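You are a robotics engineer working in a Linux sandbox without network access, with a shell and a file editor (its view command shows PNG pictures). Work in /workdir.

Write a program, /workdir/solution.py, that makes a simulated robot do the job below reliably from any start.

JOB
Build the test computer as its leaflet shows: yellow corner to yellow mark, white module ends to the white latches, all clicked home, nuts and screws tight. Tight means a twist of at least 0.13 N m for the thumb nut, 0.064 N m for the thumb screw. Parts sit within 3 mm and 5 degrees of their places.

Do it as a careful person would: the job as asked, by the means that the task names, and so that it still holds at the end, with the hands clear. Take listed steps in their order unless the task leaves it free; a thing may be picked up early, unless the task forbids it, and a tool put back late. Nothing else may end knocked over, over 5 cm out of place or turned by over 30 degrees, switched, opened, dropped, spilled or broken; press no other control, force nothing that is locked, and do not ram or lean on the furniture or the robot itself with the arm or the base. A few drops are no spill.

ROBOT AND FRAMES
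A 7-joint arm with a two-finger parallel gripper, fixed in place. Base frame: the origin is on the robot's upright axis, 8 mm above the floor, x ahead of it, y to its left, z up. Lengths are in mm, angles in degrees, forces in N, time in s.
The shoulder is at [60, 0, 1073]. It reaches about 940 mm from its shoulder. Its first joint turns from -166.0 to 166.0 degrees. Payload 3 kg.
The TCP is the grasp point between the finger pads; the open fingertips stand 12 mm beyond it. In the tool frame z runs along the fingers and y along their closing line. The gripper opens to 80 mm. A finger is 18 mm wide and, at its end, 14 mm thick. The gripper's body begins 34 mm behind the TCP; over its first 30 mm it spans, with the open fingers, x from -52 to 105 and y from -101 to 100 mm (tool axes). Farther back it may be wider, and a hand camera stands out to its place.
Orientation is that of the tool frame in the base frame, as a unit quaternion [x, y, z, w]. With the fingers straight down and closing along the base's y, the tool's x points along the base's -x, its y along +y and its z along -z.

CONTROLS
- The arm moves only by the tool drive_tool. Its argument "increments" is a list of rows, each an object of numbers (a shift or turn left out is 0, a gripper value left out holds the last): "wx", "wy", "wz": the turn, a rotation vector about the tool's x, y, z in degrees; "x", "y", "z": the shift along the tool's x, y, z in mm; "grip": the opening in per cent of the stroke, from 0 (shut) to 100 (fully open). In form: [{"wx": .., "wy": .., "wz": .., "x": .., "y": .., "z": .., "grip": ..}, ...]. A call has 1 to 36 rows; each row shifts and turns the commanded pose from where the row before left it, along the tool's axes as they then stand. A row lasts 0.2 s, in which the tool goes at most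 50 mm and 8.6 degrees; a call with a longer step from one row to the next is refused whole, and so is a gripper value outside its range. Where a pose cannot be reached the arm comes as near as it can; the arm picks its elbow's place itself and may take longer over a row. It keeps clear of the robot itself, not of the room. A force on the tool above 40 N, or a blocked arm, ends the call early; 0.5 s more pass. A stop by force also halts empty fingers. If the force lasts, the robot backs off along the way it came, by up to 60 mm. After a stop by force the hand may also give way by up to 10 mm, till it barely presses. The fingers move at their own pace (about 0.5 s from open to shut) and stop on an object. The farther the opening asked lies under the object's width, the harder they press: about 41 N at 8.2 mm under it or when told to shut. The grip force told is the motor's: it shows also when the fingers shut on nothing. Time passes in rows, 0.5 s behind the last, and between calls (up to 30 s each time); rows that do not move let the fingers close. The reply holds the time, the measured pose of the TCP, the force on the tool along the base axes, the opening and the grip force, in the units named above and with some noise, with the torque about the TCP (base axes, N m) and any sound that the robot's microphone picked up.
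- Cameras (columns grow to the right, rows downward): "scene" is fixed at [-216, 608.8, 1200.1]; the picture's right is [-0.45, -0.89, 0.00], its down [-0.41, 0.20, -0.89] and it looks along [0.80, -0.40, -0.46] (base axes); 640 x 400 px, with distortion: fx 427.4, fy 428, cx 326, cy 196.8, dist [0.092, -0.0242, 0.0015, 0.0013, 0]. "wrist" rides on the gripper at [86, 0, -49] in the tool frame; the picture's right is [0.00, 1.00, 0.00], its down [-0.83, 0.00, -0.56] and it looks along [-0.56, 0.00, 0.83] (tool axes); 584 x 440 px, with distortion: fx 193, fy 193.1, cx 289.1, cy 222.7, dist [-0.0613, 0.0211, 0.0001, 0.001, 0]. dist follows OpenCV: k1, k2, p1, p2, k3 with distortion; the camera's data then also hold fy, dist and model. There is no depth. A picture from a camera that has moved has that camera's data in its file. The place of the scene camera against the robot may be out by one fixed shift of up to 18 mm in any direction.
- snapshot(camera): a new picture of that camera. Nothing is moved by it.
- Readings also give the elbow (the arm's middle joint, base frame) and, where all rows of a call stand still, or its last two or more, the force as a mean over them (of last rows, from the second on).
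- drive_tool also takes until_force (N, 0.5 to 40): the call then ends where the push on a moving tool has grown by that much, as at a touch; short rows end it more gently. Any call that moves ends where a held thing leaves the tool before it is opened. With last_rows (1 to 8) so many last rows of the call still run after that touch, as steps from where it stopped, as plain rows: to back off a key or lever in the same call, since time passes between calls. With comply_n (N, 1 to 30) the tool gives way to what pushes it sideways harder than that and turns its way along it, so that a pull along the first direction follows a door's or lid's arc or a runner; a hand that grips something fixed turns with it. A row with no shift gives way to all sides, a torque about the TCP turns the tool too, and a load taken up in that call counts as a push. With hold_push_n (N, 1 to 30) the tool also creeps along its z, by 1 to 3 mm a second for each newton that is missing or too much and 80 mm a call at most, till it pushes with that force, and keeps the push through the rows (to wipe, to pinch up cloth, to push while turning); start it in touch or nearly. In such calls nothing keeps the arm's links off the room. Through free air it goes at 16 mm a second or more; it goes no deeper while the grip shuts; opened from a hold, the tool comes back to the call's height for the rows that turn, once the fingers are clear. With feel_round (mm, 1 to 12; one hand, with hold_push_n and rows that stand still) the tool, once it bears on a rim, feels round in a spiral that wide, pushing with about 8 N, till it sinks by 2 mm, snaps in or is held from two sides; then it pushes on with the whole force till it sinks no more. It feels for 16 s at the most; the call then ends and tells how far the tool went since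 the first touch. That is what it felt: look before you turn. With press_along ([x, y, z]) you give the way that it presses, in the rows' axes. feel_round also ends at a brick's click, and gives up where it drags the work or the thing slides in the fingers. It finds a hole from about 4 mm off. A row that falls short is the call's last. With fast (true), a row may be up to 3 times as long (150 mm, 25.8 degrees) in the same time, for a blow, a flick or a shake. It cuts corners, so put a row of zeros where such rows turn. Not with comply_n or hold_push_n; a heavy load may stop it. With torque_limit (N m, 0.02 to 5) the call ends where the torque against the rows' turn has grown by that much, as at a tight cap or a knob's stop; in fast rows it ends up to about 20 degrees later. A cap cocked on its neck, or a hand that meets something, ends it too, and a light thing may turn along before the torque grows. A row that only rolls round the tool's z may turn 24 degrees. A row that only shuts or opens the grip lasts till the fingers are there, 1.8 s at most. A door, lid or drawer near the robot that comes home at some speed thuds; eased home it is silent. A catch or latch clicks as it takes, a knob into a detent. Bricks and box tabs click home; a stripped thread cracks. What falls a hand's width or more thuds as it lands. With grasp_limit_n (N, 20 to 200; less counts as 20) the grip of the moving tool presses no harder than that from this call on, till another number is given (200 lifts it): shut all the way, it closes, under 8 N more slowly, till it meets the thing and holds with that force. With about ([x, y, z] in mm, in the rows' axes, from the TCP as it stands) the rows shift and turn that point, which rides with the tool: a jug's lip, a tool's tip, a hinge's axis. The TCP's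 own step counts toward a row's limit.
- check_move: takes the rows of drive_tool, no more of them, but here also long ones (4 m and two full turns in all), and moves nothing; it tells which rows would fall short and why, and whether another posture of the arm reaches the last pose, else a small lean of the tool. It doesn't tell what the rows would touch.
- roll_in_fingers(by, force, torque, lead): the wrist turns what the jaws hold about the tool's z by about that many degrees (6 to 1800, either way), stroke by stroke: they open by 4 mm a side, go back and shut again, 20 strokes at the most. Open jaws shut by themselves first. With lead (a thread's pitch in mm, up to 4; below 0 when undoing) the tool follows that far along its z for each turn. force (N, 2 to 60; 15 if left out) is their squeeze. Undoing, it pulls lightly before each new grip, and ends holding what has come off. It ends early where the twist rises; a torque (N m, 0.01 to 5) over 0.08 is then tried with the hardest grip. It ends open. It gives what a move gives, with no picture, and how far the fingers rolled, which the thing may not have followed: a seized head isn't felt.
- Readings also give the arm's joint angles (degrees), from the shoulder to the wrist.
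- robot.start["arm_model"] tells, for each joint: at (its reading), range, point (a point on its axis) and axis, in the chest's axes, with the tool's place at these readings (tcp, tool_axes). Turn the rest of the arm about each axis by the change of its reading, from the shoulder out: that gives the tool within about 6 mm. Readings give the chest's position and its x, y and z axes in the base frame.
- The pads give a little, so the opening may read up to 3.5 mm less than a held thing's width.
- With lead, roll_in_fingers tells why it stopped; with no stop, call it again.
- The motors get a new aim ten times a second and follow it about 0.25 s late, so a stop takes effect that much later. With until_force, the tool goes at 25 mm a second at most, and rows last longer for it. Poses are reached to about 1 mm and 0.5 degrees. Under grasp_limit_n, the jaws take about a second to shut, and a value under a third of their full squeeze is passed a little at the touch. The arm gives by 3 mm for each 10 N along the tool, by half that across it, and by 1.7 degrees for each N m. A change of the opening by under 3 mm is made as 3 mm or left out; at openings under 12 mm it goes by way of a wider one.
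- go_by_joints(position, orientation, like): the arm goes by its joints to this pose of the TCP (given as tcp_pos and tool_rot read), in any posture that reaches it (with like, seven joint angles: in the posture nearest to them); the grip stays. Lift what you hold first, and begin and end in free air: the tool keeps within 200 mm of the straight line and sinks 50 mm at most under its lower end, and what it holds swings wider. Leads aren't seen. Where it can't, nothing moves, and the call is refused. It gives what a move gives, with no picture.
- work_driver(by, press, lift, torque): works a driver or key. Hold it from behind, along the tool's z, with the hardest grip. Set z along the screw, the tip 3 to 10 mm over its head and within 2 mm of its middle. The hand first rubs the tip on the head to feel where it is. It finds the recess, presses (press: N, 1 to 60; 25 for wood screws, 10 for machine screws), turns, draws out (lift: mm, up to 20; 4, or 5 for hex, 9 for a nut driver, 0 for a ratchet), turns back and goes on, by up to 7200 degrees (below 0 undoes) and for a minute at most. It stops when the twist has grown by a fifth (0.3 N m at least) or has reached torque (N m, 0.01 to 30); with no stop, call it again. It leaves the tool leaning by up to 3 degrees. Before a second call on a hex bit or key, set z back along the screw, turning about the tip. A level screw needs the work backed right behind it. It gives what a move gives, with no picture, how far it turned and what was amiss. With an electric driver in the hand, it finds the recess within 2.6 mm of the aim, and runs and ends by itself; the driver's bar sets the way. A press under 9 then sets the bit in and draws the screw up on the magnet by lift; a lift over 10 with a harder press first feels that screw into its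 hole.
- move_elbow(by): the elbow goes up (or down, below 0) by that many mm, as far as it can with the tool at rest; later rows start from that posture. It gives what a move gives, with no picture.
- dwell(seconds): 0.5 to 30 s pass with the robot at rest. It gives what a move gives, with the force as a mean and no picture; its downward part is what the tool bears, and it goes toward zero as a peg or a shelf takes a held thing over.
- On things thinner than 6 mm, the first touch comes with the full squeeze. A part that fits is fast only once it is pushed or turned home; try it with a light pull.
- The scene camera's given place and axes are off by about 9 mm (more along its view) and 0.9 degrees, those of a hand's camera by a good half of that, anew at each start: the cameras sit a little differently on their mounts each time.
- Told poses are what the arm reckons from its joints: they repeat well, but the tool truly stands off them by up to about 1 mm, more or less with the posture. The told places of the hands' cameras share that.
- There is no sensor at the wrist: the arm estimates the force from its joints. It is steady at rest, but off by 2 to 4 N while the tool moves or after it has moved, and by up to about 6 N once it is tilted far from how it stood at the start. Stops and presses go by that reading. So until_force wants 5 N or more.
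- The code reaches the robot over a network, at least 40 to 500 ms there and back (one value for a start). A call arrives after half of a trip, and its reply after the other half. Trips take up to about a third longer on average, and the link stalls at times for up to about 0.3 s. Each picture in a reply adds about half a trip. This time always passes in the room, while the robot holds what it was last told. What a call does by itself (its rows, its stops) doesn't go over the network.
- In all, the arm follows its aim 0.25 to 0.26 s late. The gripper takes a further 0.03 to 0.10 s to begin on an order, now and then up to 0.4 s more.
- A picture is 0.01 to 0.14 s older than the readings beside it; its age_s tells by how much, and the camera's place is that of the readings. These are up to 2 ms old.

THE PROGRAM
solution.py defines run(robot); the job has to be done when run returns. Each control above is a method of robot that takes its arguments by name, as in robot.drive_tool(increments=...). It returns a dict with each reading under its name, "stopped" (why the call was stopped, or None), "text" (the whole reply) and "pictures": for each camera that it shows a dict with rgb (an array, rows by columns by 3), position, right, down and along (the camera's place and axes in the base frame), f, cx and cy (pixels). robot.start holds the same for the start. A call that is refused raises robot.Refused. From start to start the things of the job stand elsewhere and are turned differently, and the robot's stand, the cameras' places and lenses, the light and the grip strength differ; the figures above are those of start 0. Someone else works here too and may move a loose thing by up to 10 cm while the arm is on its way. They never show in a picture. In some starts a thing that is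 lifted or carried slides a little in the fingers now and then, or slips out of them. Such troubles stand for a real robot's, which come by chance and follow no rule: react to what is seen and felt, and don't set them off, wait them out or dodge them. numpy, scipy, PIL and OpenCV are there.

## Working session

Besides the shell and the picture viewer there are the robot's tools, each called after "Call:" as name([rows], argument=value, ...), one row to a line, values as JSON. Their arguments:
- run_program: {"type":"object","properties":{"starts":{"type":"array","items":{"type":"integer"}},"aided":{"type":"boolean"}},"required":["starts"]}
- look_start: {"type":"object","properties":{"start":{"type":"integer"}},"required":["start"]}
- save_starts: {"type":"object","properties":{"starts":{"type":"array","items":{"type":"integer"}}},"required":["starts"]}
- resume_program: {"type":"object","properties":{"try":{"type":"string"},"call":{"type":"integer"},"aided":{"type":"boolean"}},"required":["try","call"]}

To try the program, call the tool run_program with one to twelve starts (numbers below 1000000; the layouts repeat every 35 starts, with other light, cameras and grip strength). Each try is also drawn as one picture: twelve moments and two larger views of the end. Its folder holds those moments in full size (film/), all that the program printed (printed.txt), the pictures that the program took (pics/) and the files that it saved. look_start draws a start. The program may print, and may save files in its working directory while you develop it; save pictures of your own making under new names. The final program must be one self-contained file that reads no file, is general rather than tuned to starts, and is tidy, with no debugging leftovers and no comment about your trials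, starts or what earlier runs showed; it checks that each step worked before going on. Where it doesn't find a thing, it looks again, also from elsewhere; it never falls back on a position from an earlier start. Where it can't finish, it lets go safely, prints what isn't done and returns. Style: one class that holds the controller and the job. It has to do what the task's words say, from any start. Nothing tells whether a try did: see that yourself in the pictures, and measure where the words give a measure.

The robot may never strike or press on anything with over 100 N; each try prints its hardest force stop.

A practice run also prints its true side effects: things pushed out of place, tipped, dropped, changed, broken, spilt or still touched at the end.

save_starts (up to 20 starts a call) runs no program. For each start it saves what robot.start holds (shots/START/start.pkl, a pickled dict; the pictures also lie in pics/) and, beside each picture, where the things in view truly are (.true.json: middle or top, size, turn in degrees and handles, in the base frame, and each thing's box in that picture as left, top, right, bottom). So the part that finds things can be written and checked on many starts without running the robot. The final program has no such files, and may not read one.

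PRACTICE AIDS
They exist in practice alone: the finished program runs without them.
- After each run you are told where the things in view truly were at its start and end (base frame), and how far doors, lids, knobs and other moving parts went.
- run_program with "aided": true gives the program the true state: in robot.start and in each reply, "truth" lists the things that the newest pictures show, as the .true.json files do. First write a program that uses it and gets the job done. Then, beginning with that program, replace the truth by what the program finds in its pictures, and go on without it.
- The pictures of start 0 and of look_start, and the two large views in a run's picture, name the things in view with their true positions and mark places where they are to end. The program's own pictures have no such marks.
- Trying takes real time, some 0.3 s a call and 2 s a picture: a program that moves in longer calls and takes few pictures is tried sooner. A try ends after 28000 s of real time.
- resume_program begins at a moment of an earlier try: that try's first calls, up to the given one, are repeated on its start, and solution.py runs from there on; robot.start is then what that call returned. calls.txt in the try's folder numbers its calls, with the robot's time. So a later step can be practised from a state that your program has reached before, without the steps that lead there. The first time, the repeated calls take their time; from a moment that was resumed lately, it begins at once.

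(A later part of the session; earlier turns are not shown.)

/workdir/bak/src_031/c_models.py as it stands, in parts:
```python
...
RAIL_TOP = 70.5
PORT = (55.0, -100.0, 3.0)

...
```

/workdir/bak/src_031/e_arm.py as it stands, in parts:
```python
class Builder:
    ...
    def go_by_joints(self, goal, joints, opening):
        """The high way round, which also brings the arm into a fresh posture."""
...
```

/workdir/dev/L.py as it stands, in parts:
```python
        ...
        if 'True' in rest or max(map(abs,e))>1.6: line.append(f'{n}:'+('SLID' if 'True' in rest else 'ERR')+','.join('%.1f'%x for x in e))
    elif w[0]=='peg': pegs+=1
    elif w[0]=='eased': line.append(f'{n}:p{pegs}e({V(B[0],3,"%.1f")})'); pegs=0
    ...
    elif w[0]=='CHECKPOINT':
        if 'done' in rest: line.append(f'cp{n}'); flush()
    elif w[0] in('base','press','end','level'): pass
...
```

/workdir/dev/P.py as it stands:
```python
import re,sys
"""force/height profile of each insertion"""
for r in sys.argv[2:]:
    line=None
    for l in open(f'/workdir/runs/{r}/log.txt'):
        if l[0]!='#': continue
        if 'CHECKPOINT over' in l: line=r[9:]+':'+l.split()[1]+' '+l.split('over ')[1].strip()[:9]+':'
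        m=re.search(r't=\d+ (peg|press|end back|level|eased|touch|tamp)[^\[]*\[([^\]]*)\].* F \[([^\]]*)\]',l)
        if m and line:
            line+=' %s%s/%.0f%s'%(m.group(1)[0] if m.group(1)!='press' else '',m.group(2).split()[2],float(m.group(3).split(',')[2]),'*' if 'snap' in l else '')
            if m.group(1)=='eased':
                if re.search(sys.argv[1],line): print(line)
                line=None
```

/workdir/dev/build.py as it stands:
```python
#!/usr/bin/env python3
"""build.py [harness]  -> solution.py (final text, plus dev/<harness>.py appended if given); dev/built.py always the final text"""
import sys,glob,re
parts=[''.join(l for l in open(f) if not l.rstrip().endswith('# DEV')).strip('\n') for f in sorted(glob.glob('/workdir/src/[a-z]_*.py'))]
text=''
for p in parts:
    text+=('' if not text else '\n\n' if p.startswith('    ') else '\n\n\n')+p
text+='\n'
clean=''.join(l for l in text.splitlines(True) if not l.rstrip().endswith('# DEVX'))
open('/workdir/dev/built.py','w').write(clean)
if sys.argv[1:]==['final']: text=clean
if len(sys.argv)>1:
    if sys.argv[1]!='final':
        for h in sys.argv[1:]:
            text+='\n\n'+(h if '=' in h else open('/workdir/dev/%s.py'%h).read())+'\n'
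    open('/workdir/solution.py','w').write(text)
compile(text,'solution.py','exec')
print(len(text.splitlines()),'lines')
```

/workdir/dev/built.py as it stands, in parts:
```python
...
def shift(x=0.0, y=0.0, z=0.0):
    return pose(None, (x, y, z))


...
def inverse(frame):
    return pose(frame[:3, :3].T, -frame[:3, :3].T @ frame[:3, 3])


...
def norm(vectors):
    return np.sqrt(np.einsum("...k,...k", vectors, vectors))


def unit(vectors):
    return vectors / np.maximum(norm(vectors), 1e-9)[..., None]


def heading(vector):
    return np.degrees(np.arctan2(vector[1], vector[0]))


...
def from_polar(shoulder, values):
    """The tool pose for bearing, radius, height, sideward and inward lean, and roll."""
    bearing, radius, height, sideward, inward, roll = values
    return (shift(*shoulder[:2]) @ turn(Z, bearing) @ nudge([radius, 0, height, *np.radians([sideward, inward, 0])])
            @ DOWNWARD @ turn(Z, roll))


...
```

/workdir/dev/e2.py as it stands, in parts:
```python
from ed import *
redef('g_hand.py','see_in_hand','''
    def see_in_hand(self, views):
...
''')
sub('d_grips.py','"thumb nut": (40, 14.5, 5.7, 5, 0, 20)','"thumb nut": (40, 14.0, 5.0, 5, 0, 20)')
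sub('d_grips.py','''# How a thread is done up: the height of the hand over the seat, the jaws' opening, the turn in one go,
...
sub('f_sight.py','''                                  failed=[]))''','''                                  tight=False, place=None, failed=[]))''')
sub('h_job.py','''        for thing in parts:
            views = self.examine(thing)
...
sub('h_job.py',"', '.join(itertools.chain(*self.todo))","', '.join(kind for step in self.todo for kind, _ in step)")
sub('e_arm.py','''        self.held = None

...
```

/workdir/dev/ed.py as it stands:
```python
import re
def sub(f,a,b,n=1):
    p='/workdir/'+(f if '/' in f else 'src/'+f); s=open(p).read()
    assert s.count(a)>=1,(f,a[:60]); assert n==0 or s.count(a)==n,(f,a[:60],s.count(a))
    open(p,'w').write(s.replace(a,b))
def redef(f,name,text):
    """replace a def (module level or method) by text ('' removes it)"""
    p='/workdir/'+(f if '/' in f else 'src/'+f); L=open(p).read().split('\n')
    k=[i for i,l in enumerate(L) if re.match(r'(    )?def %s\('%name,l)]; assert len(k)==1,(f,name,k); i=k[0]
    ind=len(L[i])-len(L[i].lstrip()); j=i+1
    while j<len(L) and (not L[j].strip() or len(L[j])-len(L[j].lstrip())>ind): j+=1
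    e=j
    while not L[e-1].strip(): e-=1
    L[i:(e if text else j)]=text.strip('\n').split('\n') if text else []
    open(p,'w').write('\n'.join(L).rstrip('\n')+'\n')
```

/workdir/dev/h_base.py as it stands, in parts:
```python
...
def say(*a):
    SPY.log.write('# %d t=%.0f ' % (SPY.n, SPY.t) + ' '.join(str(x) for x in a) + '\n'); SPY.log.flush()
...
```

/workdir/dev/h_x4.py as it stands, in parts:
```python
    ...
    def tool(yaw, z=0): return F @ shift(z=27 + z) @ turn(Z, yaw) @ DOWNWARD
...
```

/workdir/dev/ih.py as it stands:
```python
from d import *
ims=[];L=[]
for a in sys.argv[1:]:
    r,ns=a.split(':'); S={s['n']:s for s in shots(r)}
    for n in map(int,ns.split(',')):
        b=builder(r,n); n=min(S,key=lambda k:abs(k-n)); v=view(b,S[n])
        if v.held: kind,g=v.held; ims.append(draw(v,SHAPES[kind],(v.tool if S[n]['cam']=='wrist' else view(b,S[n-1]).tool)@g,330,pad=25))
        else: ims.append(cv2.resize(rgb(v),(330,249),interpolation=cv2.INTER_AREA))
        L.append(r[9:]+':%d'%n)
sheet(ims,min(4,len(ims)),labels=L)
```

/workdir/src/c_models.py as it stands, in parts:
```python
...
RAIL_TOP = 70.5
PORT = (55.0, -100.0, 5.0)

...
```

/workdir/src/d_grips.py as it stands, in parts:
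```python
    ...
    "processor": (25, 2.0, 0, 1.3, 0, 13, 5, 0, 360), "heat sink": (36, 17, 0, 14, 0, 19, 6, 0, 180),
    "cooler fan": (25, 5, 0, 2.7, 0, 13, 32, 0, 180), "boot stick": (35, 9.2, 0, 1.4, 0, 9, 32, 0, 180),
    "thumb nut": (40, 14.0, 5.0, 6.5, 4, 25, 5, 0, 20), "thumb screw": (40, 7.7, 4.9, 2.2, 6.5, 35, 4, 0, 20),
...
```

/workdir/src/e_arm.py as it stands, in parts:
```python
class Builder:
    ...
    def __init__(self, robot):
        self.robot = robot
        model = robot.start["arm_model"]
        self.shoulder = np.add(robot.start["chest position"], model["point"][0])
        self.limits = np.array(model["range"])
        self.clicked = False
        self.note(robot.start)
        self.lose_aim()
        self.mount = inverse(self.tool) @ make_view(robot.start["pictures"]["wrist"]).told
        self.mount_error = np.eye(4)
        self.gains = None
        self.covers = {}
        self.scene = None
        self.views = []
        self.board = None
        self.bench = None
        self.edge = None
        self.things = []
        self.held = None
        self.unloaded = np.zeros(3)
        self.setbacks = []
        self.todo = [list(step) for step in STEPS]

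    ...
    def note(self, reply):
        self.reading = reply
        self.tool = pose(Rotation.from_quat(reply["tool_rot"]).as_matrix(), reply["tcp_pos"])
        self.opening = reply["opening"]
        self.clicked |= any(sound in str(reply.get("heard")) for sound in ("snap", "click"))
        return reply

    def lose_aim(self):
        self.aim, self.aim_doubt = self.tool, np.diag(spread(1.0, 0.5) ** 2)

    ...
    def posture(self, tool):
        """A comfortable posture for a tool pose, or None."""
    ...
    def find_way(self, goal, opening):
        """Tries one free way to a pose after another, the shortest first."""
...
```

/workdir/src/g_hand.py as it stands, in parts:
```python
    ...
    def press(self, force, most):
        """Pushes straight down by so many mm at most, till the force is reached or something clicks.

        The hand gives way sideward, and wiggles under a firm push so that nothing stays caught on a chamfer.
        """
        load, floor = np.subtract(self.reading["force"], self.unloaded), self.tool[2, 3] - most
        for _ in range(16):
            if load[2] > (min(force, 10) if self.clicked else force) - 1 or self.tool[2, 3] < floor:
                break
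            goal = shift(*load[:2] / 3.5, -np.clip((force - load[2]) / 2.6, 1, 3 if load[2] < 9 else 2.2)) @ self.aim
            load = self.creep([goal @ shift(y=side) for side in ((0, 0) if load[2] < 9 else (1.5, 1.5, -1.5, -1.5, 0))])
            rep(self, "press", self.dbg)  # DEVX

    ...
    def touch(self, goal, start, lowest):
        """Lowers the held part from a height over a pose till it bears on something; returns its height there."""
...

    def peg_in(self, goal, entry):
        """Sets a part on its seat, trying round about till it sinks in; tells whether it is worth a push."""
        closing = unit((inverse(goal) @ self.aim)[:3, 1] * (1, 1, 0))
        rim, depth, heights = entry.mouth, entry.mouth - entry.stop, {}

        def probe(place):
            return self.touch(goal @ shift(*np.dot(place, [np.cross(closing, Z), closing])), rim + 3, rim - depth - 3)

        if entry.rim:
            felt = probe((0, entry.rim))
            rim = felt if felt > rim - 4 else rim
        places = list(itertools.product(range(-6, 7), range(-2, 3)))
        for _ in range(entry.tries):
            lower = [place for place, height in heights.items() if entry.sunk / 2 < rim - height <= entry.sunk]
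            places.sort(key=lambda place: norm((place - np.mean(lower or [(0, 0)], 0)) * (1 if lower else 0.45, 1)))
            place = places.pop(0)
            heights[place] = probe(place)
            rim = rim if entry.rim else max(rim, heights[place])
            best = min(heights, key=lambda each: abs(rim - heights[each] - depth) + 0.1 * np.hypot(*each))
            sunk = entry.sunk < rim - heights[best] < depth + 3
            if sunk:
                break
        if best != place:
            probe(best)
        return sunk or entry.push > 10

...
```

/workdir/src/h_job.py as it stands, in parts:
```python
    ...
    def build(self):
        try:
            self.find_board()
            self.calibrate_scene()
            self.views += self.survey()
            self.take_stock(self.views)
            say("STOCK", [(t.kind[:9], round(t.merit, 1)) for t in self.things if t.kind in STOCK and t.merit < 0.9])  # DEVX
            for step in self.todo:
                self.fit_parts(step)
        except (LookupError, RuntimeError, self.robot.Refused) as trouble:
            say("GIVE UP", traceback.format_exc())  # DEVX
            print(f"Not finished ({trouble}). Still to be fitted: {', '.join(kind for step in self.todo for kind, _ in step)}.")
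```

View /workdir/runs/032_start6/film.png

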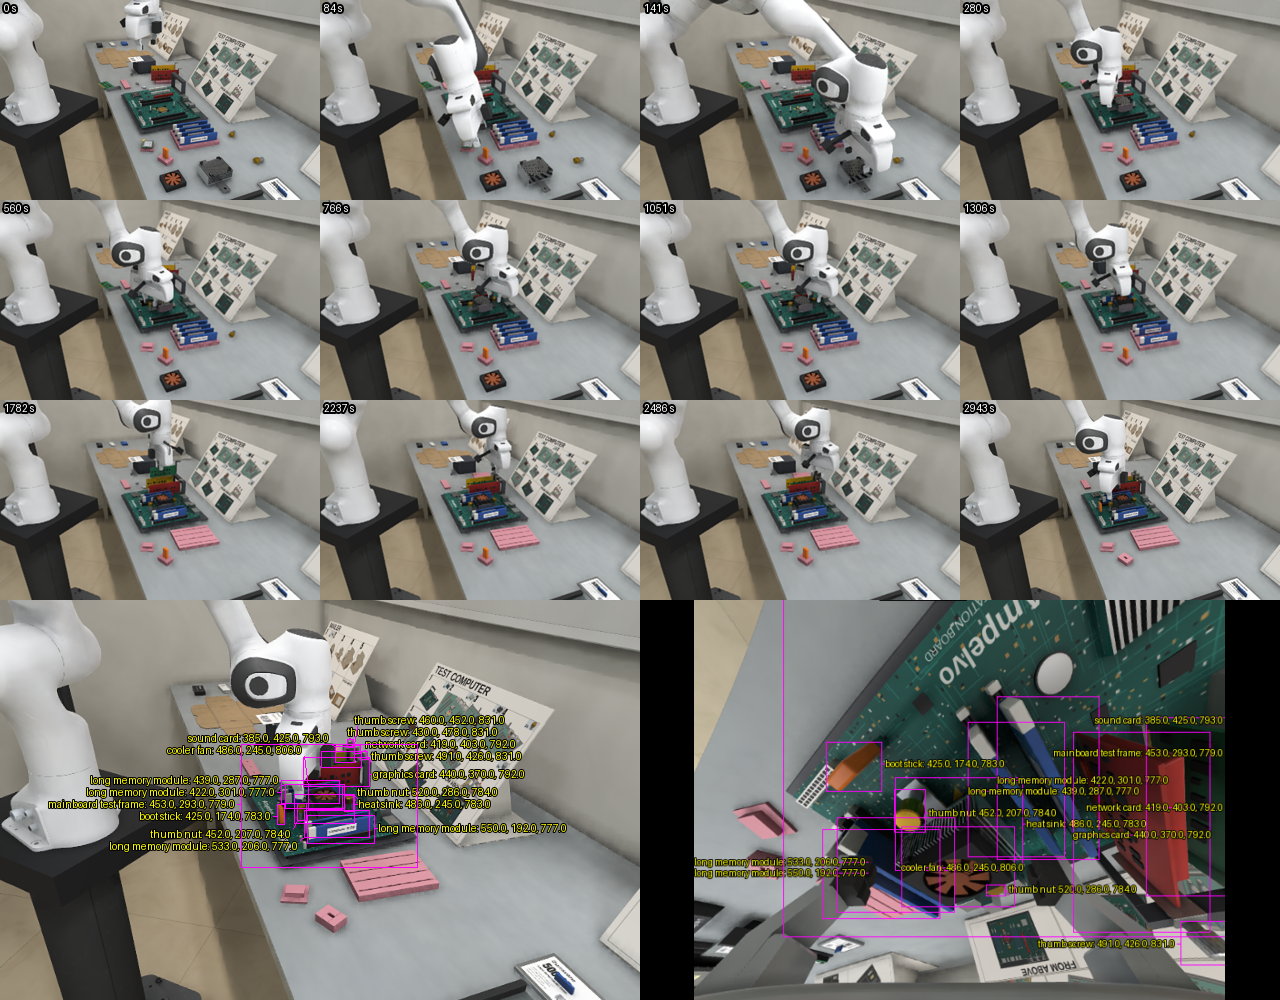

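```bash
cd /workdir && sed -i "s/elif w\[0\]=='peg': pegs+=1/elif w[0] in('peg','touch'): pegs+=1/; s/if 'done' in rest: line/if 'done' in rest: pegs=0; line/" dev/L.py && cat > dev/F.sh <<'E'
#!/bin/bash
# F.sh RUN from to [exclude-pattern] [width]
grep "^#" /workdir/runs/$1/log.txt | awk -v a=$2 -v b=$3 '$2>=a && $2<=b' | grep -v "${4:-CHECKP}" | sed -e 's/ T \[.*op/ op/' -e 's/t=[0-9]* //' -e 's/np.float64//g' -e 's/  */ /g' -e 's/ z \[.*\] was/ was/' -e 's/^# //' | cut -c1-${5:-160}
E
chmod +x dev/F.sh; dev/F.sh 032_start6 978 1050 'CHECKP\|touch'; dev/F.sh 032_start6 978 1050 | grep touch | sed -e 's/.*touch \[ */[/' -e 's/ ypr.*//' | tr '\n' ' '; echo; python3 dev/L.py 032_start6 | grep -o "I[0-9].*"; cd dev; python3 ih.py 032_start6:981,984,993,1039,1172,1130,1229,1186
```

```text
979 hover thumb screw 1.41 1.31 [-0.2 0. -1.2] ERR [-0.6 1.1 -1. ] yaw 10.0 tilt 90 z [731.0, 749.0]
981 closed 12.6 want 13.5 44.9 [-1.2, -0.7, 3.7]
984 in hand thumb screw 12.5 False [(0.3, '-0.0 -0.1 -0.0d'), (0.28, '0.0 0.4 -0.5d')] ERR [0.4 0.6 2.1] yaw 10.0 tilt 90 was ERR [0.4 0.7 2.1] yaw 
990 in hand thumb screw 12.5 False [(0.36, '-0.1 -0.1 -0.0d'), (0.37, '-0.2 -0.3 0.7d')] ERR [ 0.9 0.5 -0.3] yaw 4.0 tilt 0 was ERR [ 0.9 0.5 -0.4] y
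990 base 0.45 [ 0.06 -0.19 -0.06]
993 in hand thumb screw 12.5 False [(0.3, '-0.1 -0.0 -0.1d'), (0.31, '-0.1 -0.0 -0.5d')] ERR [ 1.8 0.6 -0.3] yaw 4.0 tilt 0 was ERR [ 1.9 0.6 -0.3] y
993 base 0.42 [ 0. -0.19 0.07]
1039 in hand thumb screw 12.2 True [(0.26, '0.4 0.5 0.2d'), (0.36, '4.0 5.3 -3.0d')] ERR [ 0.7 0.9 -0. ] yaw 6.0 tilt 1 was ERR [1.6 1.2 6.1] yaw 
1039 base 0.44 [ 0.24 -0.47 0.12]
1042 in hand thumb screw 12.2 False [(0.36, '-0.0 0.0 -0.0d'), (0.4, '0.5 0.8 -4.1d')] ERR [ 0.8 0.7 -0.2] yaw 6.0 tilt 3 was ERR [ 0.8 0.7 -0.2] y
1042 base 0.42 [ 0.39 -0.48 0.1 ]
1048 eased [-0.4 0. 5.6] ypr [-0. -0.1 0. ] F [-2.03, -3.33, 1.29] op 12.2 {}
[-0.5 6.5 8.2] [0.2 -0.3 9.3] [-0.8 -0.5 9.2] [0.9 0.2 9.4] [-2.3 -0.3 6.6] [-2.5 -0.6 7.2] [-2.5 -0.2 7.7] [-2.7 -0.2 7.6] [-1.7 -0.5 8.1] [-1. 1.1 11.1] [-2.7 -0.6 8.6] [-2.8 0.7 10.9] [-3.8 -0. 8.2] [-2. -2.4 10.5] [-2.4 1.7 10.8] [-0.1 -1.3 10.8] [-0.4 1. 10.6] [-1.2 -1.8 10.7] [-0.8 2.3 10.7] [-4. -1.3 9.2] [-4.5 1.1 11.5] [-3.3 -1.3 9.7] [-3.5 1.4 10.5] [-0.5 -2. 10.5] [-0.6 1.5 10.5] [-1.9 -1.1 11.2] [-2.1 -0.5 11. ] [-2.2 -0.8 11. ] [-1.6 -1. 11.2] [-1.2 -0.3 10.9] [-2. -0.9 11. ] [-2.1 -0.7 11. ] [-1.4 -0.8 11. ] [-1.4 -0.2 11.1] [-1.9 -0.6 11.1] [-2. -0.3 11.1] [-2. -0.2 11. ] [-0.3 6.3 7.8] [-0.3 -0.1 5.5] 
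I2.34(-0.5,-0.2,0.9)z0.7 cp934
I0.87(0.5,-0.7,-0.2)z0.0 cp1072
I0.86(0.3,0.0,-0.4)z0.0 cp1159
I0.81(-0.0,-0.7,-0.2)z0.0 cp1258
I2.43(0.5,0.3,2.4)z4.0 cp1302
```

View /workdir/v/a.png

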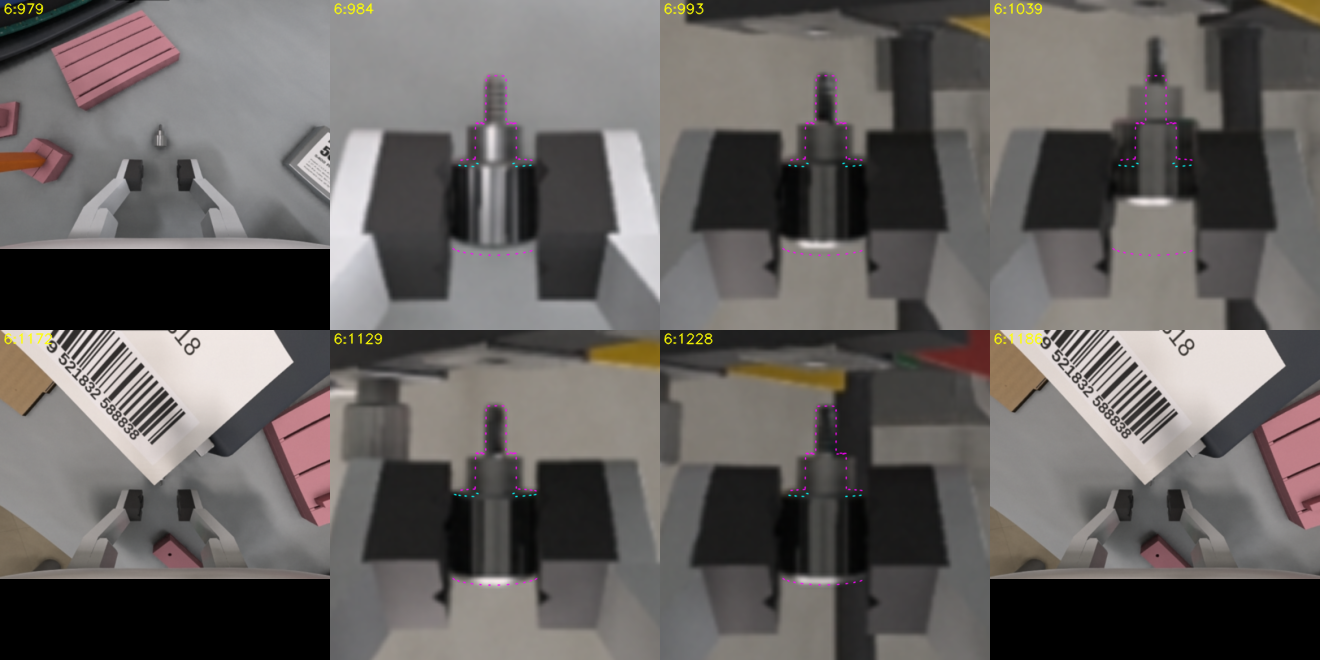

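```bash
cd /workdir/dev && cat > e4.py <<'E'
from ed import *
redef('g_hand.py','peg_in','''
    def peg_in(self, goal, entry):
        """Sets a part on its seat, trying round about till it sinks in; tells whether it is worth a push."""
        closing = unit((inverse(goal) @ self.aim)[:3, 1] * (1, 1, 0))
        rim, depth, heights = entry.mouth, entry.mouth - entry.stop, {}

        def probe(place):
            return self.touch(goal @ shift(*np.dot(place, [np.cross(closing, Z), closing])), rim + 3, rim - depth - 3)

        if entry.rim:
            felt = probe((0, entry.rim))
            rim = felt if felt > rim - 4 else rim
        for _ in range(entry.tries):
            lower = [place for place, height in heights.items() if entry.sunk / 2 < rim - height <= entry.sunk]
            place = min((place for place in itertools.product(range(-6, 7), range(-2, 3)) if place not in heights),
                        key=lambda place: norm((place - np.mean(lower or [(0, 0)], 0)) * (1 if lower else 0.45, 1)))
            heights[place] = height = probe(place)
            if entry.sunk < rim - height < depth + 3:
                return True
            if height > rim + 0.7:
                rim, heights = height, {place: height}
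        if entry.push > 10:
            probe(min(heights, key=heights.get))
        return entry.push > 10
''')
sub('g_hand.py',"(min(force, 10) if self.clicked else force)","(min(force, 24) if self.clicked else force)")
sub('c_models.py',"PORT = (55.0, -100.0, 5.0)","PORT = (55.0, -100.0, 3.0)")
sub('d_grips.py','(35, 9.2, 0, 1.4,','(35, 11.2, 0, 1.4,')
E
python3 e4.py && cd .. && python3 dev/build.py h_base h_resume "CP='032_start6/cp_1258'"
```

```text
2184 lines
```

Call:
resume_program(try="032_start6", call=1258, aided=true)

```text
start 6: the program ran to its end; ended at 2341 s after 18 calls; force stops 3, the hardest at 53 N; side effects: none; picture: runs/033_start6/film.png
truly, at the start (base frame, mm): processor middle [543.0, 33.0, 748.0], turned -65.0 degrees; heat sink middle [777.0, 16.0, 753.0], turned -129.0 degrees; thumb nut middle [777.0, 240.0, 741.0], turned 81.0 degrees; thumb nut middle [879.0, 141.0, 741.0], turned 47.0 degrees; cooler fan middle [684.0, -63.0, 740.0], turned 51.0 degrees; long memory module middle [635.0, 183.0, 757.0], turned -47.0 degrees; long memory module middle [653.0, 164.0, 757.0], turned -47.0 degrees; long memory module middle [671.0, 145.0, 757.0], turned -47.0 degrees; long memory module middle [689.0, 126.0, 757.0], turned -47.0 degrees; graphics card middle [345.0, 559.0, 773.0], turned -53.0 degrees; network card middle [115.0, 355.0, 738.0], turned 153.0 degrees; sound card middle [296.0, 634.0, 773.0], turned -53.0 degrees; thumb screw middle [231.0, 449.0, 739.0], turned -14.0 degrees; thumb screw middle [282.0, 425.0, 739.0], turned -145.0 degrees; thumb screw middle [124.0, 540.0, 739.0], turned -83.0 degrees; boot stick middle [626.0, 4.0, 760.0], turned -16.0 degrees
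truly, at the end (base frame, mm): heat sink middle [487.0, 245.0, 783.0], turned 139.0 degrees; thumb nut middle [520.0, 286.0, 784.0], turned -49.0 degrees; thumb nut middle [452.0, 207.0, 784.0], turned -170.0 degrees; cooler fan middle [486.0, 245.0, 806.0], turned -41.0 degrees; long memory module middle [422.0, 301.0, 777.0], turned -41.0 degrees; long memory module middle [550.0, 191.0, 777.0], turned -41.0 degrees; long memory module middle [439.0, 287.0, 777.0], turned -41.0 degrees; long memory module middle [533.0, 206.0, 777.0], turned -41.0 degrees; graphics card middle [440.0, 370.0, 792.0], turned -40.0 degrees; network card middle [121.0, 458.0, 744.0], turned 131.0 degrees; sound card middle [386.0, 426.0, 793.0], turned -40.0 degrees; thumb screw middle [231.0, 449.0, 739.0], turned -14.0 degrees; thumb screw middle [282.0, 425.0, 739.0], turned -145.0 degrees; thumb screw middle [124.0, 540.0, 739.0], turned -83.0 degrees; boot stick middle [626.0, 4.0, 760.0], turned -16.0 degrees
truly, parts that move: mailer right inner wall turns from 90 (shut) to 0 (open) degrees: -0 at the start, -0 to -0 on the way, -0 at the end; mailer right front ear turns from 90 (shut) to 0 (open) degrees: -0 at the start, -0 to -0 on the way, -0 at the end; mailer front wall turns from 90 (shut) to 0 (open) degrees: 0 at the start, 0 to 0 on the way, 0 at the end; mailer right lid wing turns from 90 (shut) to 0 (open) degrees: 0 at the start, 0 to 0 on the way, 0 at the end; mailer lid turns from 90 (shut) to 0 (open) degrees: -0 at the start, -0 to -0 on the way, -0 at the end; mailer back wall turns from 90 (shut) to 0 (open) degrees: -0 at the start, -0 to -0 on the way, -0 at the end
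```

```bash
cd /workdir && wc -l runs/032_start6/calls.txt runs/033_start6/calls.txt; head -3 runs/032_start6/calls.txt | cut -c1-150; sed -n '856,860p' runs/032_start6/calls.txt | cut -c1-150; tail -2 runs/032_start6/calls.txt | cut -c1-150; sed -n '856,860p;1255,1260p' runs/033_start6/calls.txt | cut -c1-150; diff <(cut -c1-60 runs/032_start6/calls.txt) <(cut -c1-60 runs/033_start6/calls.txt) | head
```

```text
 1302 runs/032_start6/calls.txt
 1276 runs/033_start6/calls.txt
 2578 total
1 0.6 s check_move
2 2.7 s drive_tool
3 3.0 s snapshot
856 1696.5 s drive_tool
857 1697.6 s drive_tool
858 1697.9 s check_move
859 1700.0 s drive_tool
860 1700.2 s snapshot
1301 2941.2 s snapshot
1302 2942.6 s drive_tool
856 1696.5 s drive_tool
857 1697.6 s drive_tool
858 1697.9 s check_move
859 1700.0 s drive_tool
860 1700.2 s snapshot
1255 2303.4 s check_move
1256 2305.2 s drive_tool
1257 2305.4 s snapshot
1258 2306.8 s drive_tool
1259 2307.2 s check_move
1260 2311.5 s drive_tool
876,1302c876,1276
< 876 1728.4 s drive_tool
< 877 1729.7 s move_elbow
< 878 1729.9 s snapshot
< 879 1733.7 s drive_tool
< 880 1735.8 s drive_tool
< 881 1737.3 s drive_tool
< 882 1738.8 s drive_tool
< 883 1740.2 s drive_tool
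< 884 1741.7 s drive_tool
```

```bash
cd /workdir/dev && cat > e4.py <<'E'
from ed import *
sub('h_job.py','''for kind, _ in step)}.")''','''for kind, _ in step)}.")
        with contextlib.suppress(RuntimeError, self.robot.Refused):
            self.find_way(self.home(), None)''')
redef('e_arm.py','go_home','''
    def home(self):
        """A pose high over the bench."""
        bearing = np.clip(heading(self.aim[:3, 3] - self.shoulder), -20, 70)
        return from_polar(self.shoulder, (bearing, 480, self.shoulder[2], 0, 0, -45))

    def go_home(self):
        """Goes home, and there into a comfortable posture."""
        say("GO HOME")  # DEVX
        home = self.home()
        if not self.find_way(home, None):
            return False
        with contextlib.suppress(self.robot.Refused):
            self.note(self.robot.go_by_joints(position=home[:3, 3].tolist(), like=self.posture(home).joints.tolist(),
                                              orientation=Rotation.from_matrix(home[:3, :3]).as_quat().tolist()))
            self.lose_aim()
        return True
''')
sub('e_arm.py',"        self.bench = None\n","        self.bench = self.tool[2, 3] - 300\n")
E
python3 e4.py && cd ..; python3 dev/build.py h_base h_full
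```

```text
2183 lines
```

Call:
run_program(starts=[36,37,38,39,40,42,44,56], aided=true)

```text
start 36: the program ran to its end; ended at 3223 s after 1387 calls; force stops 1, the hardest at 40 N; side effects: none; picture: runs/034_start36/film.png
truly, at the start (base frame, mm): processor middle [591.0, 95.0, 757.0], turned -63.0 degrees; heat sink middle [811.0, 59.0, 763.0], turned -55.0 degrees; thumb nut middle [721.0, 350.0, 751.0], turned 97.0 degrees; thumb nut middle [812.0, 164.0, 751.0], turned -132.0 degrees; cooler fan middle [667.0, 22.0, 750.0], turned -52.0 degrees; long memory module middle [706.0, 240.0, 767.0], turned -42.0 degrees; long memory module middle [725.0, 223.0, 767.0], turned -42.0 degrees; long memory module middle [745.0, 206.0, 767.0], turned -42.0 degrees; long memory module middle [764.0, 189.0, 767.0], turned -42.0 degrees; graphics card middle [391.0, 494.0, 758.0], turned 51.0 degrees; network card middle [395.0, 635.0, 783.0], turned -54.0 degrees; sound card middle [365.0, 669.0, 783.0], turned -54.0 degrees; thumb screw middle [295.0, 500.0, 749.0], turned 96.0 degrees; thumb screw middle [263.0, 400.0, 749.0], turned 72.0 degrees; thumb screw middle [221.0, 442.0, 749.0], turned 164.0 degrees; boot stick middle [628.0, -23.0, 770.0], turned -49.0 degrees
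truly, at the end (base frame, mm): heat sink middle [525.0, 286.0, 792.0], turned -49.0 degrees; thumb nut middle [485.0, 253.0, 794.0], turned -173.0 degrees; thumb nut middle [564.0, 321.0, 794.0], turned -107.0 degrees; cooler fan middle [525.0, 286.0, 816.0], turned -49.0 degrees; long memory module middle [469.0, 350.0, 786.0], turned -49.0 degrees; long memory module middle [484.0, 334.0, 786.0], turned -49.0 degrees; long memory module middle [579.0, 223.0, 786.0], turned -49.0 degrees; long memory module middle [565.0, 240.0, 786.0], turned -49.0 degrees; graphics card middle [497.0, 416.0, 802.0], turned -49.0 degrees; network card middle [481.0, 452.0, 802.0], turned -49.0 degrees; sound card middle [451.0, 479.0, 802.0], turned -49.0 degrees; thumb screw middle [556.0, 464.0, 841.0], turned 11.0 degrees; thumb screw middle [530.0, 494.0, 841.0], turned -33.0 degrees; thumb screw middle [504.0, 524.0, 841.0], turned 14.0 degrees; boot stick middle [462.0, 209.0, 768.0], turned 138.0 degrees; mainboard test frame middle [499.0, 337.0, 788.0], turned -49.0 degrees
truly, parts that move: mailer right inner wall turns from 90 (shut) to 0 (open) degrees: -0 at the start, -0 to -0 on the way, -0 at the end; mailer right front ear turns from 90 (shut) to 0 (open) degrees: -0 at the start, -0 to -0 on the way, -0 at the end
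Not finished (the boot stick cannot be reached). Still to be fitted: boot stick.

start 37: the program ran to its end; ended at 2728 s after 1306 calls; force stops 0; side effects: none; picture: runs/034_start37/film.png
truly, at the start (base frame, mm): processor middle [521.0, 28.0, 749.0], turned -47.0 degrees; heat sink middle [774.0, 48.0, 755.0], turned -47.0 degrees; thumb nut middle [813.0, 173.0, 743.0], turned 74.0 degrees; thumb nut middle [858.0, 26.0, 743.0], turned -93.0 degrees; cooler fan middle [681.0, -71.0, 742.0], turned 82.0 degrees; long memory module middle [659.0, 173.0, 759.0], turned -47.0 degrees; long memory module middle [677.0, 154.0, 759.0], turned -47.0 degrees; long memory module middle [695.0, 135.0, 759.0], turned -47.0 degrees; long memory module middle [712.0, 116.0, 759.0], turned -47.0 degrees; graphics card middle [124.0, 385.0, 745.0], turned -75.0 degrees; network card middle [203.0, 513.0, 746.0], turned -138.0 degrees; sound card middle [390.0, 567.0, 743.0], turned -158.0 degrees; thumb screw middle [267.0, 371.0, 741.0], turned -125.0 degrees; thumb screw middle [127.0, 528.0, 741.0], turned 96.0 degrees; thumb screw middle [366.0, 449.0, 741.0], turned -63.0 degrees; boot stick middle [582.0, -53.0, 761.0], turned -47.0 degrees
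truly, at the end (base frame, mm): heat sink middle [489.0, 234.0, 784.0], turned 132.0 degrees; thumb nut middle [450.0, 199.0, 786.0], turned -157.0 degrees; thumb nut middle [526.0, 269.0, 786.0], turned 98.0 degrees; cooler fan middle [489.0, 234.0, 808.0], turned -48.0 degrees; long memory module middle [446.0, 280.0, 778.0], turned -48.0 degrees; long memory module middle [544.0, 172.0, 778.0], turned -48.0 degrees; long memory module middle [431.0, 296.0, 778.0], turned -48.0 degrees; long memory module middle [530.0, 189.0, 778.0], turned -48.0 degrees; graphics card middle [457.0, 363.0, 793.0], turned -48.0 degrees; network card middle [440.0, 398.0, 793.0], turned -47.0 degrees; sound card middle [410.0, 424.0, 793.0], turned -48.0 degrees; thumb screw middle [488.0, 442.0, 833.0], turned -14.0 degrees; thumb screw middle [461.0, 471.0, 833.0], turned -44.0 degrees; thumb screw middle [515.0, 412.0, 833.0], turned -63.0 degrees; boot stick middle [418.0, 170.0, 783.0], turned 132.0 degrees; mainboard test frame middle [461.0, 284.0, 780.0], turned -48.0 degrees
truly, parts that move: mailer right inner wall turns from 90 (shut) to 0 (open) degrees: -0 at the start, -0 to -0 on the way, -0 at the end

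start 38: the program ran to its end; ended at 2763 s after 1262 calls; force stops 0; side effects: none; picture: runs/034_start38/film.png
truly, at the start (base frame, mm): processor middle [570.0, 79.0, 753.0], turned -28.0 degrees; heat sink middle [850.0, 149.0, 758.0], turned -25.0 degrees; thumb nut middle [631.0, 175.0, 747.0], turned 31.0 degrees; thumb nut middle [685.0, -34.0, 747.0], turned 21.0 degrees; cooler fan middle [753.0, 12.0, 746.0], turned -124.0 degrees; long memory module middle [702.0, 263.0, 763.0], turned -30.0 degrees; long memory module middle [725.0, 250.0, 763.0], turned -30.0 degrees; long memory module middle [748.0, 237.0, 763.0], turned -30.0 degrees; long memory module middle [770.0, 224.0, 763.0], turned -30.0 degrees; graphics card middle [388.0, 568.0, 753.0], turned 137.0 degrees; network card middle [326.0, 609.0, 778.0], turned -43.0 degrees; sound card middle [290.0, 636.0, 778.0], turned -43.0 degrees; thumb screw middle [291.0, 488.0, 745.0], turned -152.0 degrees; thumb screw middle [197.0, 574.0, 745.0], turned 52.0 degrees; thumb screw middle [327.0, 271.0, 745.0], turned 49.0 degrees; boot stick middle [640.0, 31.0, 765.0], turned -33.0 degrees
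truly, at the end (base frame, mm): heat sink middle [516.0, 303.0, 788.0], turned 137.0 degrees; thumb nut middle [480.0, 265.0, 789.0], turned -175.0 degrees; thumb nut middle [551.0, 342.0, 789.0], turned 41.0 degrees; cooler fan middle [516.0, 303.0, 811.0], turned 137.0 degrees; long memory module middle [577.0, 246.0, 782.0], turned -43.0 degrees; long memory module middle [470.0, 346.0, 782.0], turned -43.0 degrees; long memory module middle [561.0, 261.0, 782.0], turned -43.0 degrees; long memory module middle [454.0, 361.0, 782.0], turned -43.0 degrees; graphics card middle [474.0, 429.0, 797.0], turned -43.0 degrees; network card middle [454.0, 463.0, 797.0], turned -43.0 degrees; sound card middle [422.0, 487.0, 797.0], turned -43.0 degrees; thumb screw middle [469.0, 538.0, 837.0], turned 17.0 degrees; thumb screw middle [528.0, 483.0, 837.0], turned -14.0 degrees; thumb screw middle [498.0, 510.0, 836.0], turned -40.0 degrees; boot stick middle [450.0, 234.0, 787.0], turned 137.0 degrees; mainboard test frame middle [484.0, 351.0, 784.0], turned -43.0 degrees

start 39: the program ran to its end; ended at 3158 s after 1522 calls; force stops 0; side effects: none; picture: runs/034_start39/film.png
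truly, at the start (base frame, mm): processor middle [458.0, 265.0, 756.0], turned -4.0 degrees; heat sink middle [668.0, 411.0, 762.0], turned -105.0 degrees; thumb nut middle [510.0, 324.0, 750.0], turned 105.0 degrees; thumb nut middle [687.0, 249.0, 750.0], turned -154.0 degrees; cooler fan middle [611.0, 329.0, 749.0], turned -35.0 degrees; long memory module middle [487.0, 487.0, 766.0], turned -7.0 degrees; long memory module middle [513.0, 484.0, 766.0], turned -7.0 degrees; long memory module middle [539.0, 481.0, 766.0], turned -7.0 degrees; long memory module middle [565.0, 478.0, 766.0], turned -7.0 degrees; graphics card middle [37.0, 589.0, 782.0], turned -13.0 degrees; network card middle [83.0, 561.0, 753.0], turned -13.0 degrees; sound card middle [-49.0, 615.0, 782.0], turned -13.0 degrees; thumb screw middle [336.0, 662.0, 748.0], turned 105.0 degrees; thumb screw middle [162.0, 312.0, 748.0], turned 71.0 degrees; thumb screw middle [-137.0, 519.0, 748.0], turned 138.0 degrees; boot stick middle [570.0, 245.0, 769.0], turned 4.0 degrees
truly, at the end (base frame, mm): heat sink middle [313.0, 439.0, 791.0], turned -13.0 degrees; thumb nut middle [300.0, 389.0, 793.0], turned -121.0 degrees; thumb nut middle [324.0, 490.0, 793.0], turned 110.0 degrees; cooler fan middle [313.0, 439.0, 815.0], turned 167.0 degrees; long memory module middle [394.0, 421.0, 785.0], turned -13.0 degrees; long memory module middle [252.0, 453.0, 785.0], turned -13.0 degrees; long memory module middle [373.0, 426.0, 785.0], turned -13.0 degrees; long memory module middle [230.0, 458.0, 785.0], turned -13.0 degrees; graphics card middle [214.0, 528.0, 801.0], turned -13.0 degrees; network card middle [84.0, 562.0, 753.0], turned -12.0 degrees; sound card middle [140.0, 551.0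, 801.0], turned -13.0 degrees; thumb screw middle [336.0, 662.0, 748.0], turned 105.0 degrees; thumb screw middle [162.0, 312.0, 748.0], turned 71.0 degrees; thumb screw middle [-137.0, 519.0, 748.0], turned 138.0 degrees; boot stick middle [570.0, 245.0, 769.0], turned 4.0 degrees; mainboard test frame middle [262.0, 465.0, 787.0], turned -13.0 degrees
Not finished (too many tries; last mishap: the network card was not gripped). Still to be fitted: network card, thumb screw, thumb screw, thumb screw, boot stick.

start 40: the program ran to its end; ended at 2692 s after 1270 calls; force stops 0; side effects: none; picture: runs/034_start40/film.png
truly, at the start (base frame, mm): processor middle [560.0, -115.0, 749.0], turned -64.0 degrees; heat sink middle [915.0, -41.0, 754.0], turned 59.0 degrees; thumb nut middle [620.0, -150.0, 742.0], turned -89.0 degrees; thumb nut middle [593.0, -270.0, 742.0], turned 110.0 degrees; cooler fan middle [776.0, -193.0, 741.0], turned 62.0 degrees; long memory module middle [698.0, 36.0, 758.0], turned -57.0 degrees; long memory module middle [713.0, 14.0, 758.0], turned -57.0 degrees; long memory module middle [727.0, -8.0, 758.0], turned -57.0 degrees; long memory module middle [741.0, -30.0, 758.0], turned -57.0 degrees; graphics card middle [433.0, 397.0, 774.0], turned -56.0 degrees; network card middle [417.0, 332.0, 746.0], turned 124.0 degrees; sound card middle [316.0, 463.0, 746.0], turned 124.0 degrees; thumb screw middle [347.0, 107.0, 740.0], turned -58.0 degrees; thumb screw middle [318.0, 367.0, 740.0], turned -123.0 degrees; thumb screw middle [234.0, 265.0, 740.0], turned 86.0 degrees; boot stick middle [580.0, -209.0, 761.0], turned -54.0 degrees
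truly, at the end (base frame, mm): heat sink middle [533.0, 102.0, 784.0], turned -56.0 degrees; thumb nut middle [576.0, 130.0, 785.0], turned -35.0 degrees; thumb nut middle [490.0, 71.0, 785.0], turned -111.0 degrees; cooler fan middle [533.0, 102.0, 807.0], turned 124.0 degrees; long memory module middle [498.0, 152.0, 778.0], turned -56.0 degrees; long memory module middle [580.0, 31.0, 777.0], turned -56.0 degrees; long memory module middle [486.0, 170.0, 777.0], turned -56.0 degrees; long memory module middle [568.0, 49.0, 777.0], turned -56.0 degrees; graphics card middle [521.0, 232.0, 793.0], turned -56.0 degrees; network card middle [510.0, 270.0, 793.0], turned -56.0 degrees; sound card middle [483.0, 300.0, 793.0], turned -56.0 degrees; thumb screw middle [585.0, 273.0, 832.0], turned 0.0 degrees; thumb screw middle [541.0, 339.0, 832.0], turned -22.0 degrees; thumb screw middle [563.0, 306.0, 832.0], turned -18.0 degrees; boot stick middle [455.0, 47.0, 783.0], turned 124.0 degrees; mainboard test frame middle [514.0, 154.0, 780.0], turned -56.0 degrees
truly, parts that move: mailer right inner wall turns from 90 (shut) to 0 (open) degrees: -0 at the start, -0 to -0 on the way, -0 at the end

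start 42: the program ran to its end; ended at 818 s after 378 calls; force stops 0; side effects: none; picture: runs/034_start42/film.png
truly, at the start (base frame, mm): processor middle [637.0, 187.0, 758.0], turned -59.0 degrees; heat sink middle [822.0, 207.0, 764.0], turned 162.0 degrees; thumb nut middle [542.0, 190.0, 752.0], turned -96.0 degrees; thumb nut middle [681.0, -11.0, 752.0], turned -116.0 degrees; cooler fan middle [703.0, 98.0, 751.0], turned 129.0 degrees; long memory module middle [670.0, 317.0, 768.0], turned -45.0 degrees; long memory module middle [688.0, 299.0, 768.0], turned -45.0 degrees; long memory module middle [707.0, 281.0, 768.0], turned -45.0 degrees; long memory module middle [725.0, 263.0, 768.0], turned -45.0 degrees; graphics card middle [262.0, 611.0, 784.0], turned -44.0 degrees; network card middle [397.0, 624.0, 759.0], turned 134.0 degrees; sound card middle [202.0, 678.0, 784.0], turned -44.0 degrees; thumb screw middle [41.0, 539.0, 750.0], turned 72.0 degrees; thumb screw middle [303.0, 534.0, 750.0], turned 54.0 degrees; thumb screw middle [179.0, 442.0, 750.0], turned 151.0 degrees; boot stick middle [610.0, 24.0, 770.0], turned -53.0 degrees
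truly, at the end (base frame, mm): heat sink middle [469.0, 346.0, 794.0], turned -42.0 degrees; thumb nut middle [422.0, 487.0, 773.0], turned -41.0 degrees; thumb nut middle [434.0, 308.0, 795.0], turned -60.0 degrees; cooler fan middle [703.0, 98.0, 751.0], turned 129.0 degrees; long memory module middle [670.0, 317.0, 768.0], turned -45.0 degrees; long memory module middle [688.0, 299.0, 768.0], turned -45.0 degrees; long memory module middle [707.0, 281.0, 768.0], turned -45.0 degrees; long memory module middle [725.0, 263.0, 768.0], turned -45.0 degrees; graphics card middle [262.0, 611.0, 784.0], turned -44.0 degrees; network card middle [397.0, 624.0, 759.0], turned 134.0 degrees; sound card middle [202.0, 678.0, 783.0], turned -44.0 degrees; thumb screw middle [41.0, 539.0, 750.0], turned 72.0 degrees; thumb screw middle [303.0, 534.0, 750.0], turned 54.0 degrees; thumb screw middle [179.0, 442.0, 750.0], turned 151.0 degrees; boot stick middle [610.0, 24.0, 770.0], turned -53.0 degrees; mainboard test frame middle [438.0, 394.0, 789.0], turned -43.0 degrees
Not finished (the thumb nut cannot be reached). Still to be fitted: thumb nut, cooler fan, memory module, memory module, memory module, memory module, sound card, network card, graphics card, thumb screw, thumb screw, thumb screw, boot stick.

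start 44: the program ran to its end; ended at 2852 s after 1277 calls; force stops 0; side effects: none; picture: runs/034_start44/film.png
truly, at the start (base frame, mm): processor middle [531.0, -13.0, 745.0], turned -29.0 degrees; heat sink middle [867.0, 99.0, 751.0], turned -81.0 degrees; thumb nut middle [601.0, 409.0, 739.0], turned 12.0 degrees; thumb nut middle [708.0, -142.0, 739.0], turned -43.0 degrees; cooler fan middle [751.0, -66.0, 738.0], turned -101.0 degrees; long memory module middle [639.0, 163.0, 755.0], turned -51.0 degrees; long memory module middle [656.0, 142.0, 755.0], turned -51.0 degrees; long memory module middle [672.0, 122.0, 755.0], turned -51.0 degrees; long memory module middle [688.0, 102.0, 755.0], turned -51.0 degrees; graphics card middle [448.0, 561.0, 741.0], turned 111.0 degrees; network card middle [152.0, 497.0, 739.0], turned 163.0 degrees; sound card middle [453.0, 654.0, 736.0], turned -4.0 degrees; thumb screw middle [278.0, 404.0, 737.0], turned 24.0 degrees; thumb screw middle [188.0, 324.0, 737.0], turned 77.0 degrees; boot stick middle [696.0, -5.0, 758.0], turned -40.0 degrees; processor rest middle [531.0, -13.0, 737.0], turned -29.0 degrees
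truly, at the end (base frame, mm): heat sink middle [493.0, 227.0, 780.0], turned -48.0 degrees; thumb nut middle [532.0, 261.0, 782.0], turned -34.0 degrees; thumb nut middle [455.0, 192.0, 782.0], turned -108.0 degrees; cooler fan middle [493.0, 227.0, 804.0], turned -48.0 degrees; long memory module middle [535.0, 180.0, 774.0], turned -48.0 degrees; long memory module middle [549.0, 164.0, 774.0], turned -48.0 degrees; long memory module middle [437.0, 289.0, 775.0], turned -48.0 degrees; long memory module middle [452.0, 272.0, 774.0], turned -48.0 degrees; graphics card middle [464.0, 355.0, 790.0], turned -48.0 degrees; network card middle [447.0, 390.0, 790.0], turned -48.0 degrees; sound card middle [417.0, 417.0, 790.0], turned -48.0 degrees; thumb screw middle [495.0, 434.0, 829.0], turned -3.0 degrees; thumb screw middle [469.0, 463.0, 829.0], turned -30.0 degrees; thumb screw middle [522.0, 404.0, 829.0], turned -1.0 degrees; boot stick middle [423.0, 163.0, 779.0], turned 132.0 degrees; mainboard test frame middle [467.0, 277.0, 776.0], turned -48.0 degrees

start 56: the program ran to its end; ended at 3550 s after 2027 calls; force stops 3, the hardest at 40 N; side effects: none; picture: runs/034_start56/film.png
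truly, at the start (base frame, mm): processor middle [521.0, 87.0, 763.0], turned -52.0 degrees; heat sink middle [783.0, 274.0, 768.0], turned -56.0 degrees; thumb nut middle [832.0, 163.0, 757.0], turned 33.0 degrees; thumb nut middle [770.0, 97.0, 757.0], turned -47.0 degrees; cooler fan middle [735.0, 30.0, 756.0], turned -79.0 degrees; long memory module middle [597.0, 227.0, 772.0], turned -52.0 degrees; long memory module middle [613.0, 207.0, 772.0], turned -52.0 degrees; long memory module middle [629.0, 187.0, 772.0], turned -52.0 degrees; long memory module middle [645.0, 166.0, 772.0], turned -52.0 degrees; graphics card middle [305.0, 599.0, 788.0], turned -43.0 degrees; network card middle [85.0, 603.0, 753.0], turned -137.0 degrees; sound card middle [244.0, 664.0, 788.0], turned -43.0 degrees; thumb screw middle [385.0, 619.0, 755.0], turned -156.0 degrees; thumb screw middle [226.0, 332.0, 755.0], turned 38.0 degrees; thumb screw middle [331.0, 694.0, 755.0], turned -171.0 degrees; boot stick middle [681.0, 111.0, 775.0], turned -20.0 degrees
truly, at the end (base frame, mm): heat sink middle [470.0, 332.0, 798.0], turned 137.0 degrees; thumb nut middle [505.0, 371.0, 799.0], turned 38.0 degrees; thumb nut middle [434.0, 294.0, 799.0], turned 79.0 degrees; cooler fan middle [470.0, 332.0, 821.0], turned 137.0 degrees; long memory module middle [515.0, 290.0, 792.0], turned -43.0 degrees; long memory module middle [424.0, 375.0, 792.0], turned -43.0 degrees; long memory module middle [408.0, 390.0, 791.0], turned -43.0 degrees; long memory module middle [531.0, 276.0, 791.0], turned -43.0 degrees; graphics card middle [429.0, 458.0, 807.0], turned -43.0 degrees; network card middle [409.0, 492.0, 807.0], turned -43.0 degrees; sound card middle [376.0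, 515.0, 807.0], turned -43.0 degrees; thumb screw middle [385.0, 619.0, 755.0], turned -156.0 degrees; thumb screw middle [310.0, 268.0, 755.0], turned -43.0 degrees; thumb screw middle [423.0, 566.0, 846.0], turned -15.0 degrees; boot stick middle [681.0, 111.0, 775.0], turned -20.0 degrees; pink screw stand middle [166.0, 511.0, 753.0], turned -43.0 degrees
Not finished (too many tries; last mishap: stopped in row 10: the force on the tool passed its limit at 40 N (the readings are from after the stop); the commanded pose is now the measured one). Still to be fitted: thumb screw, thumb screw, boot stick.
```

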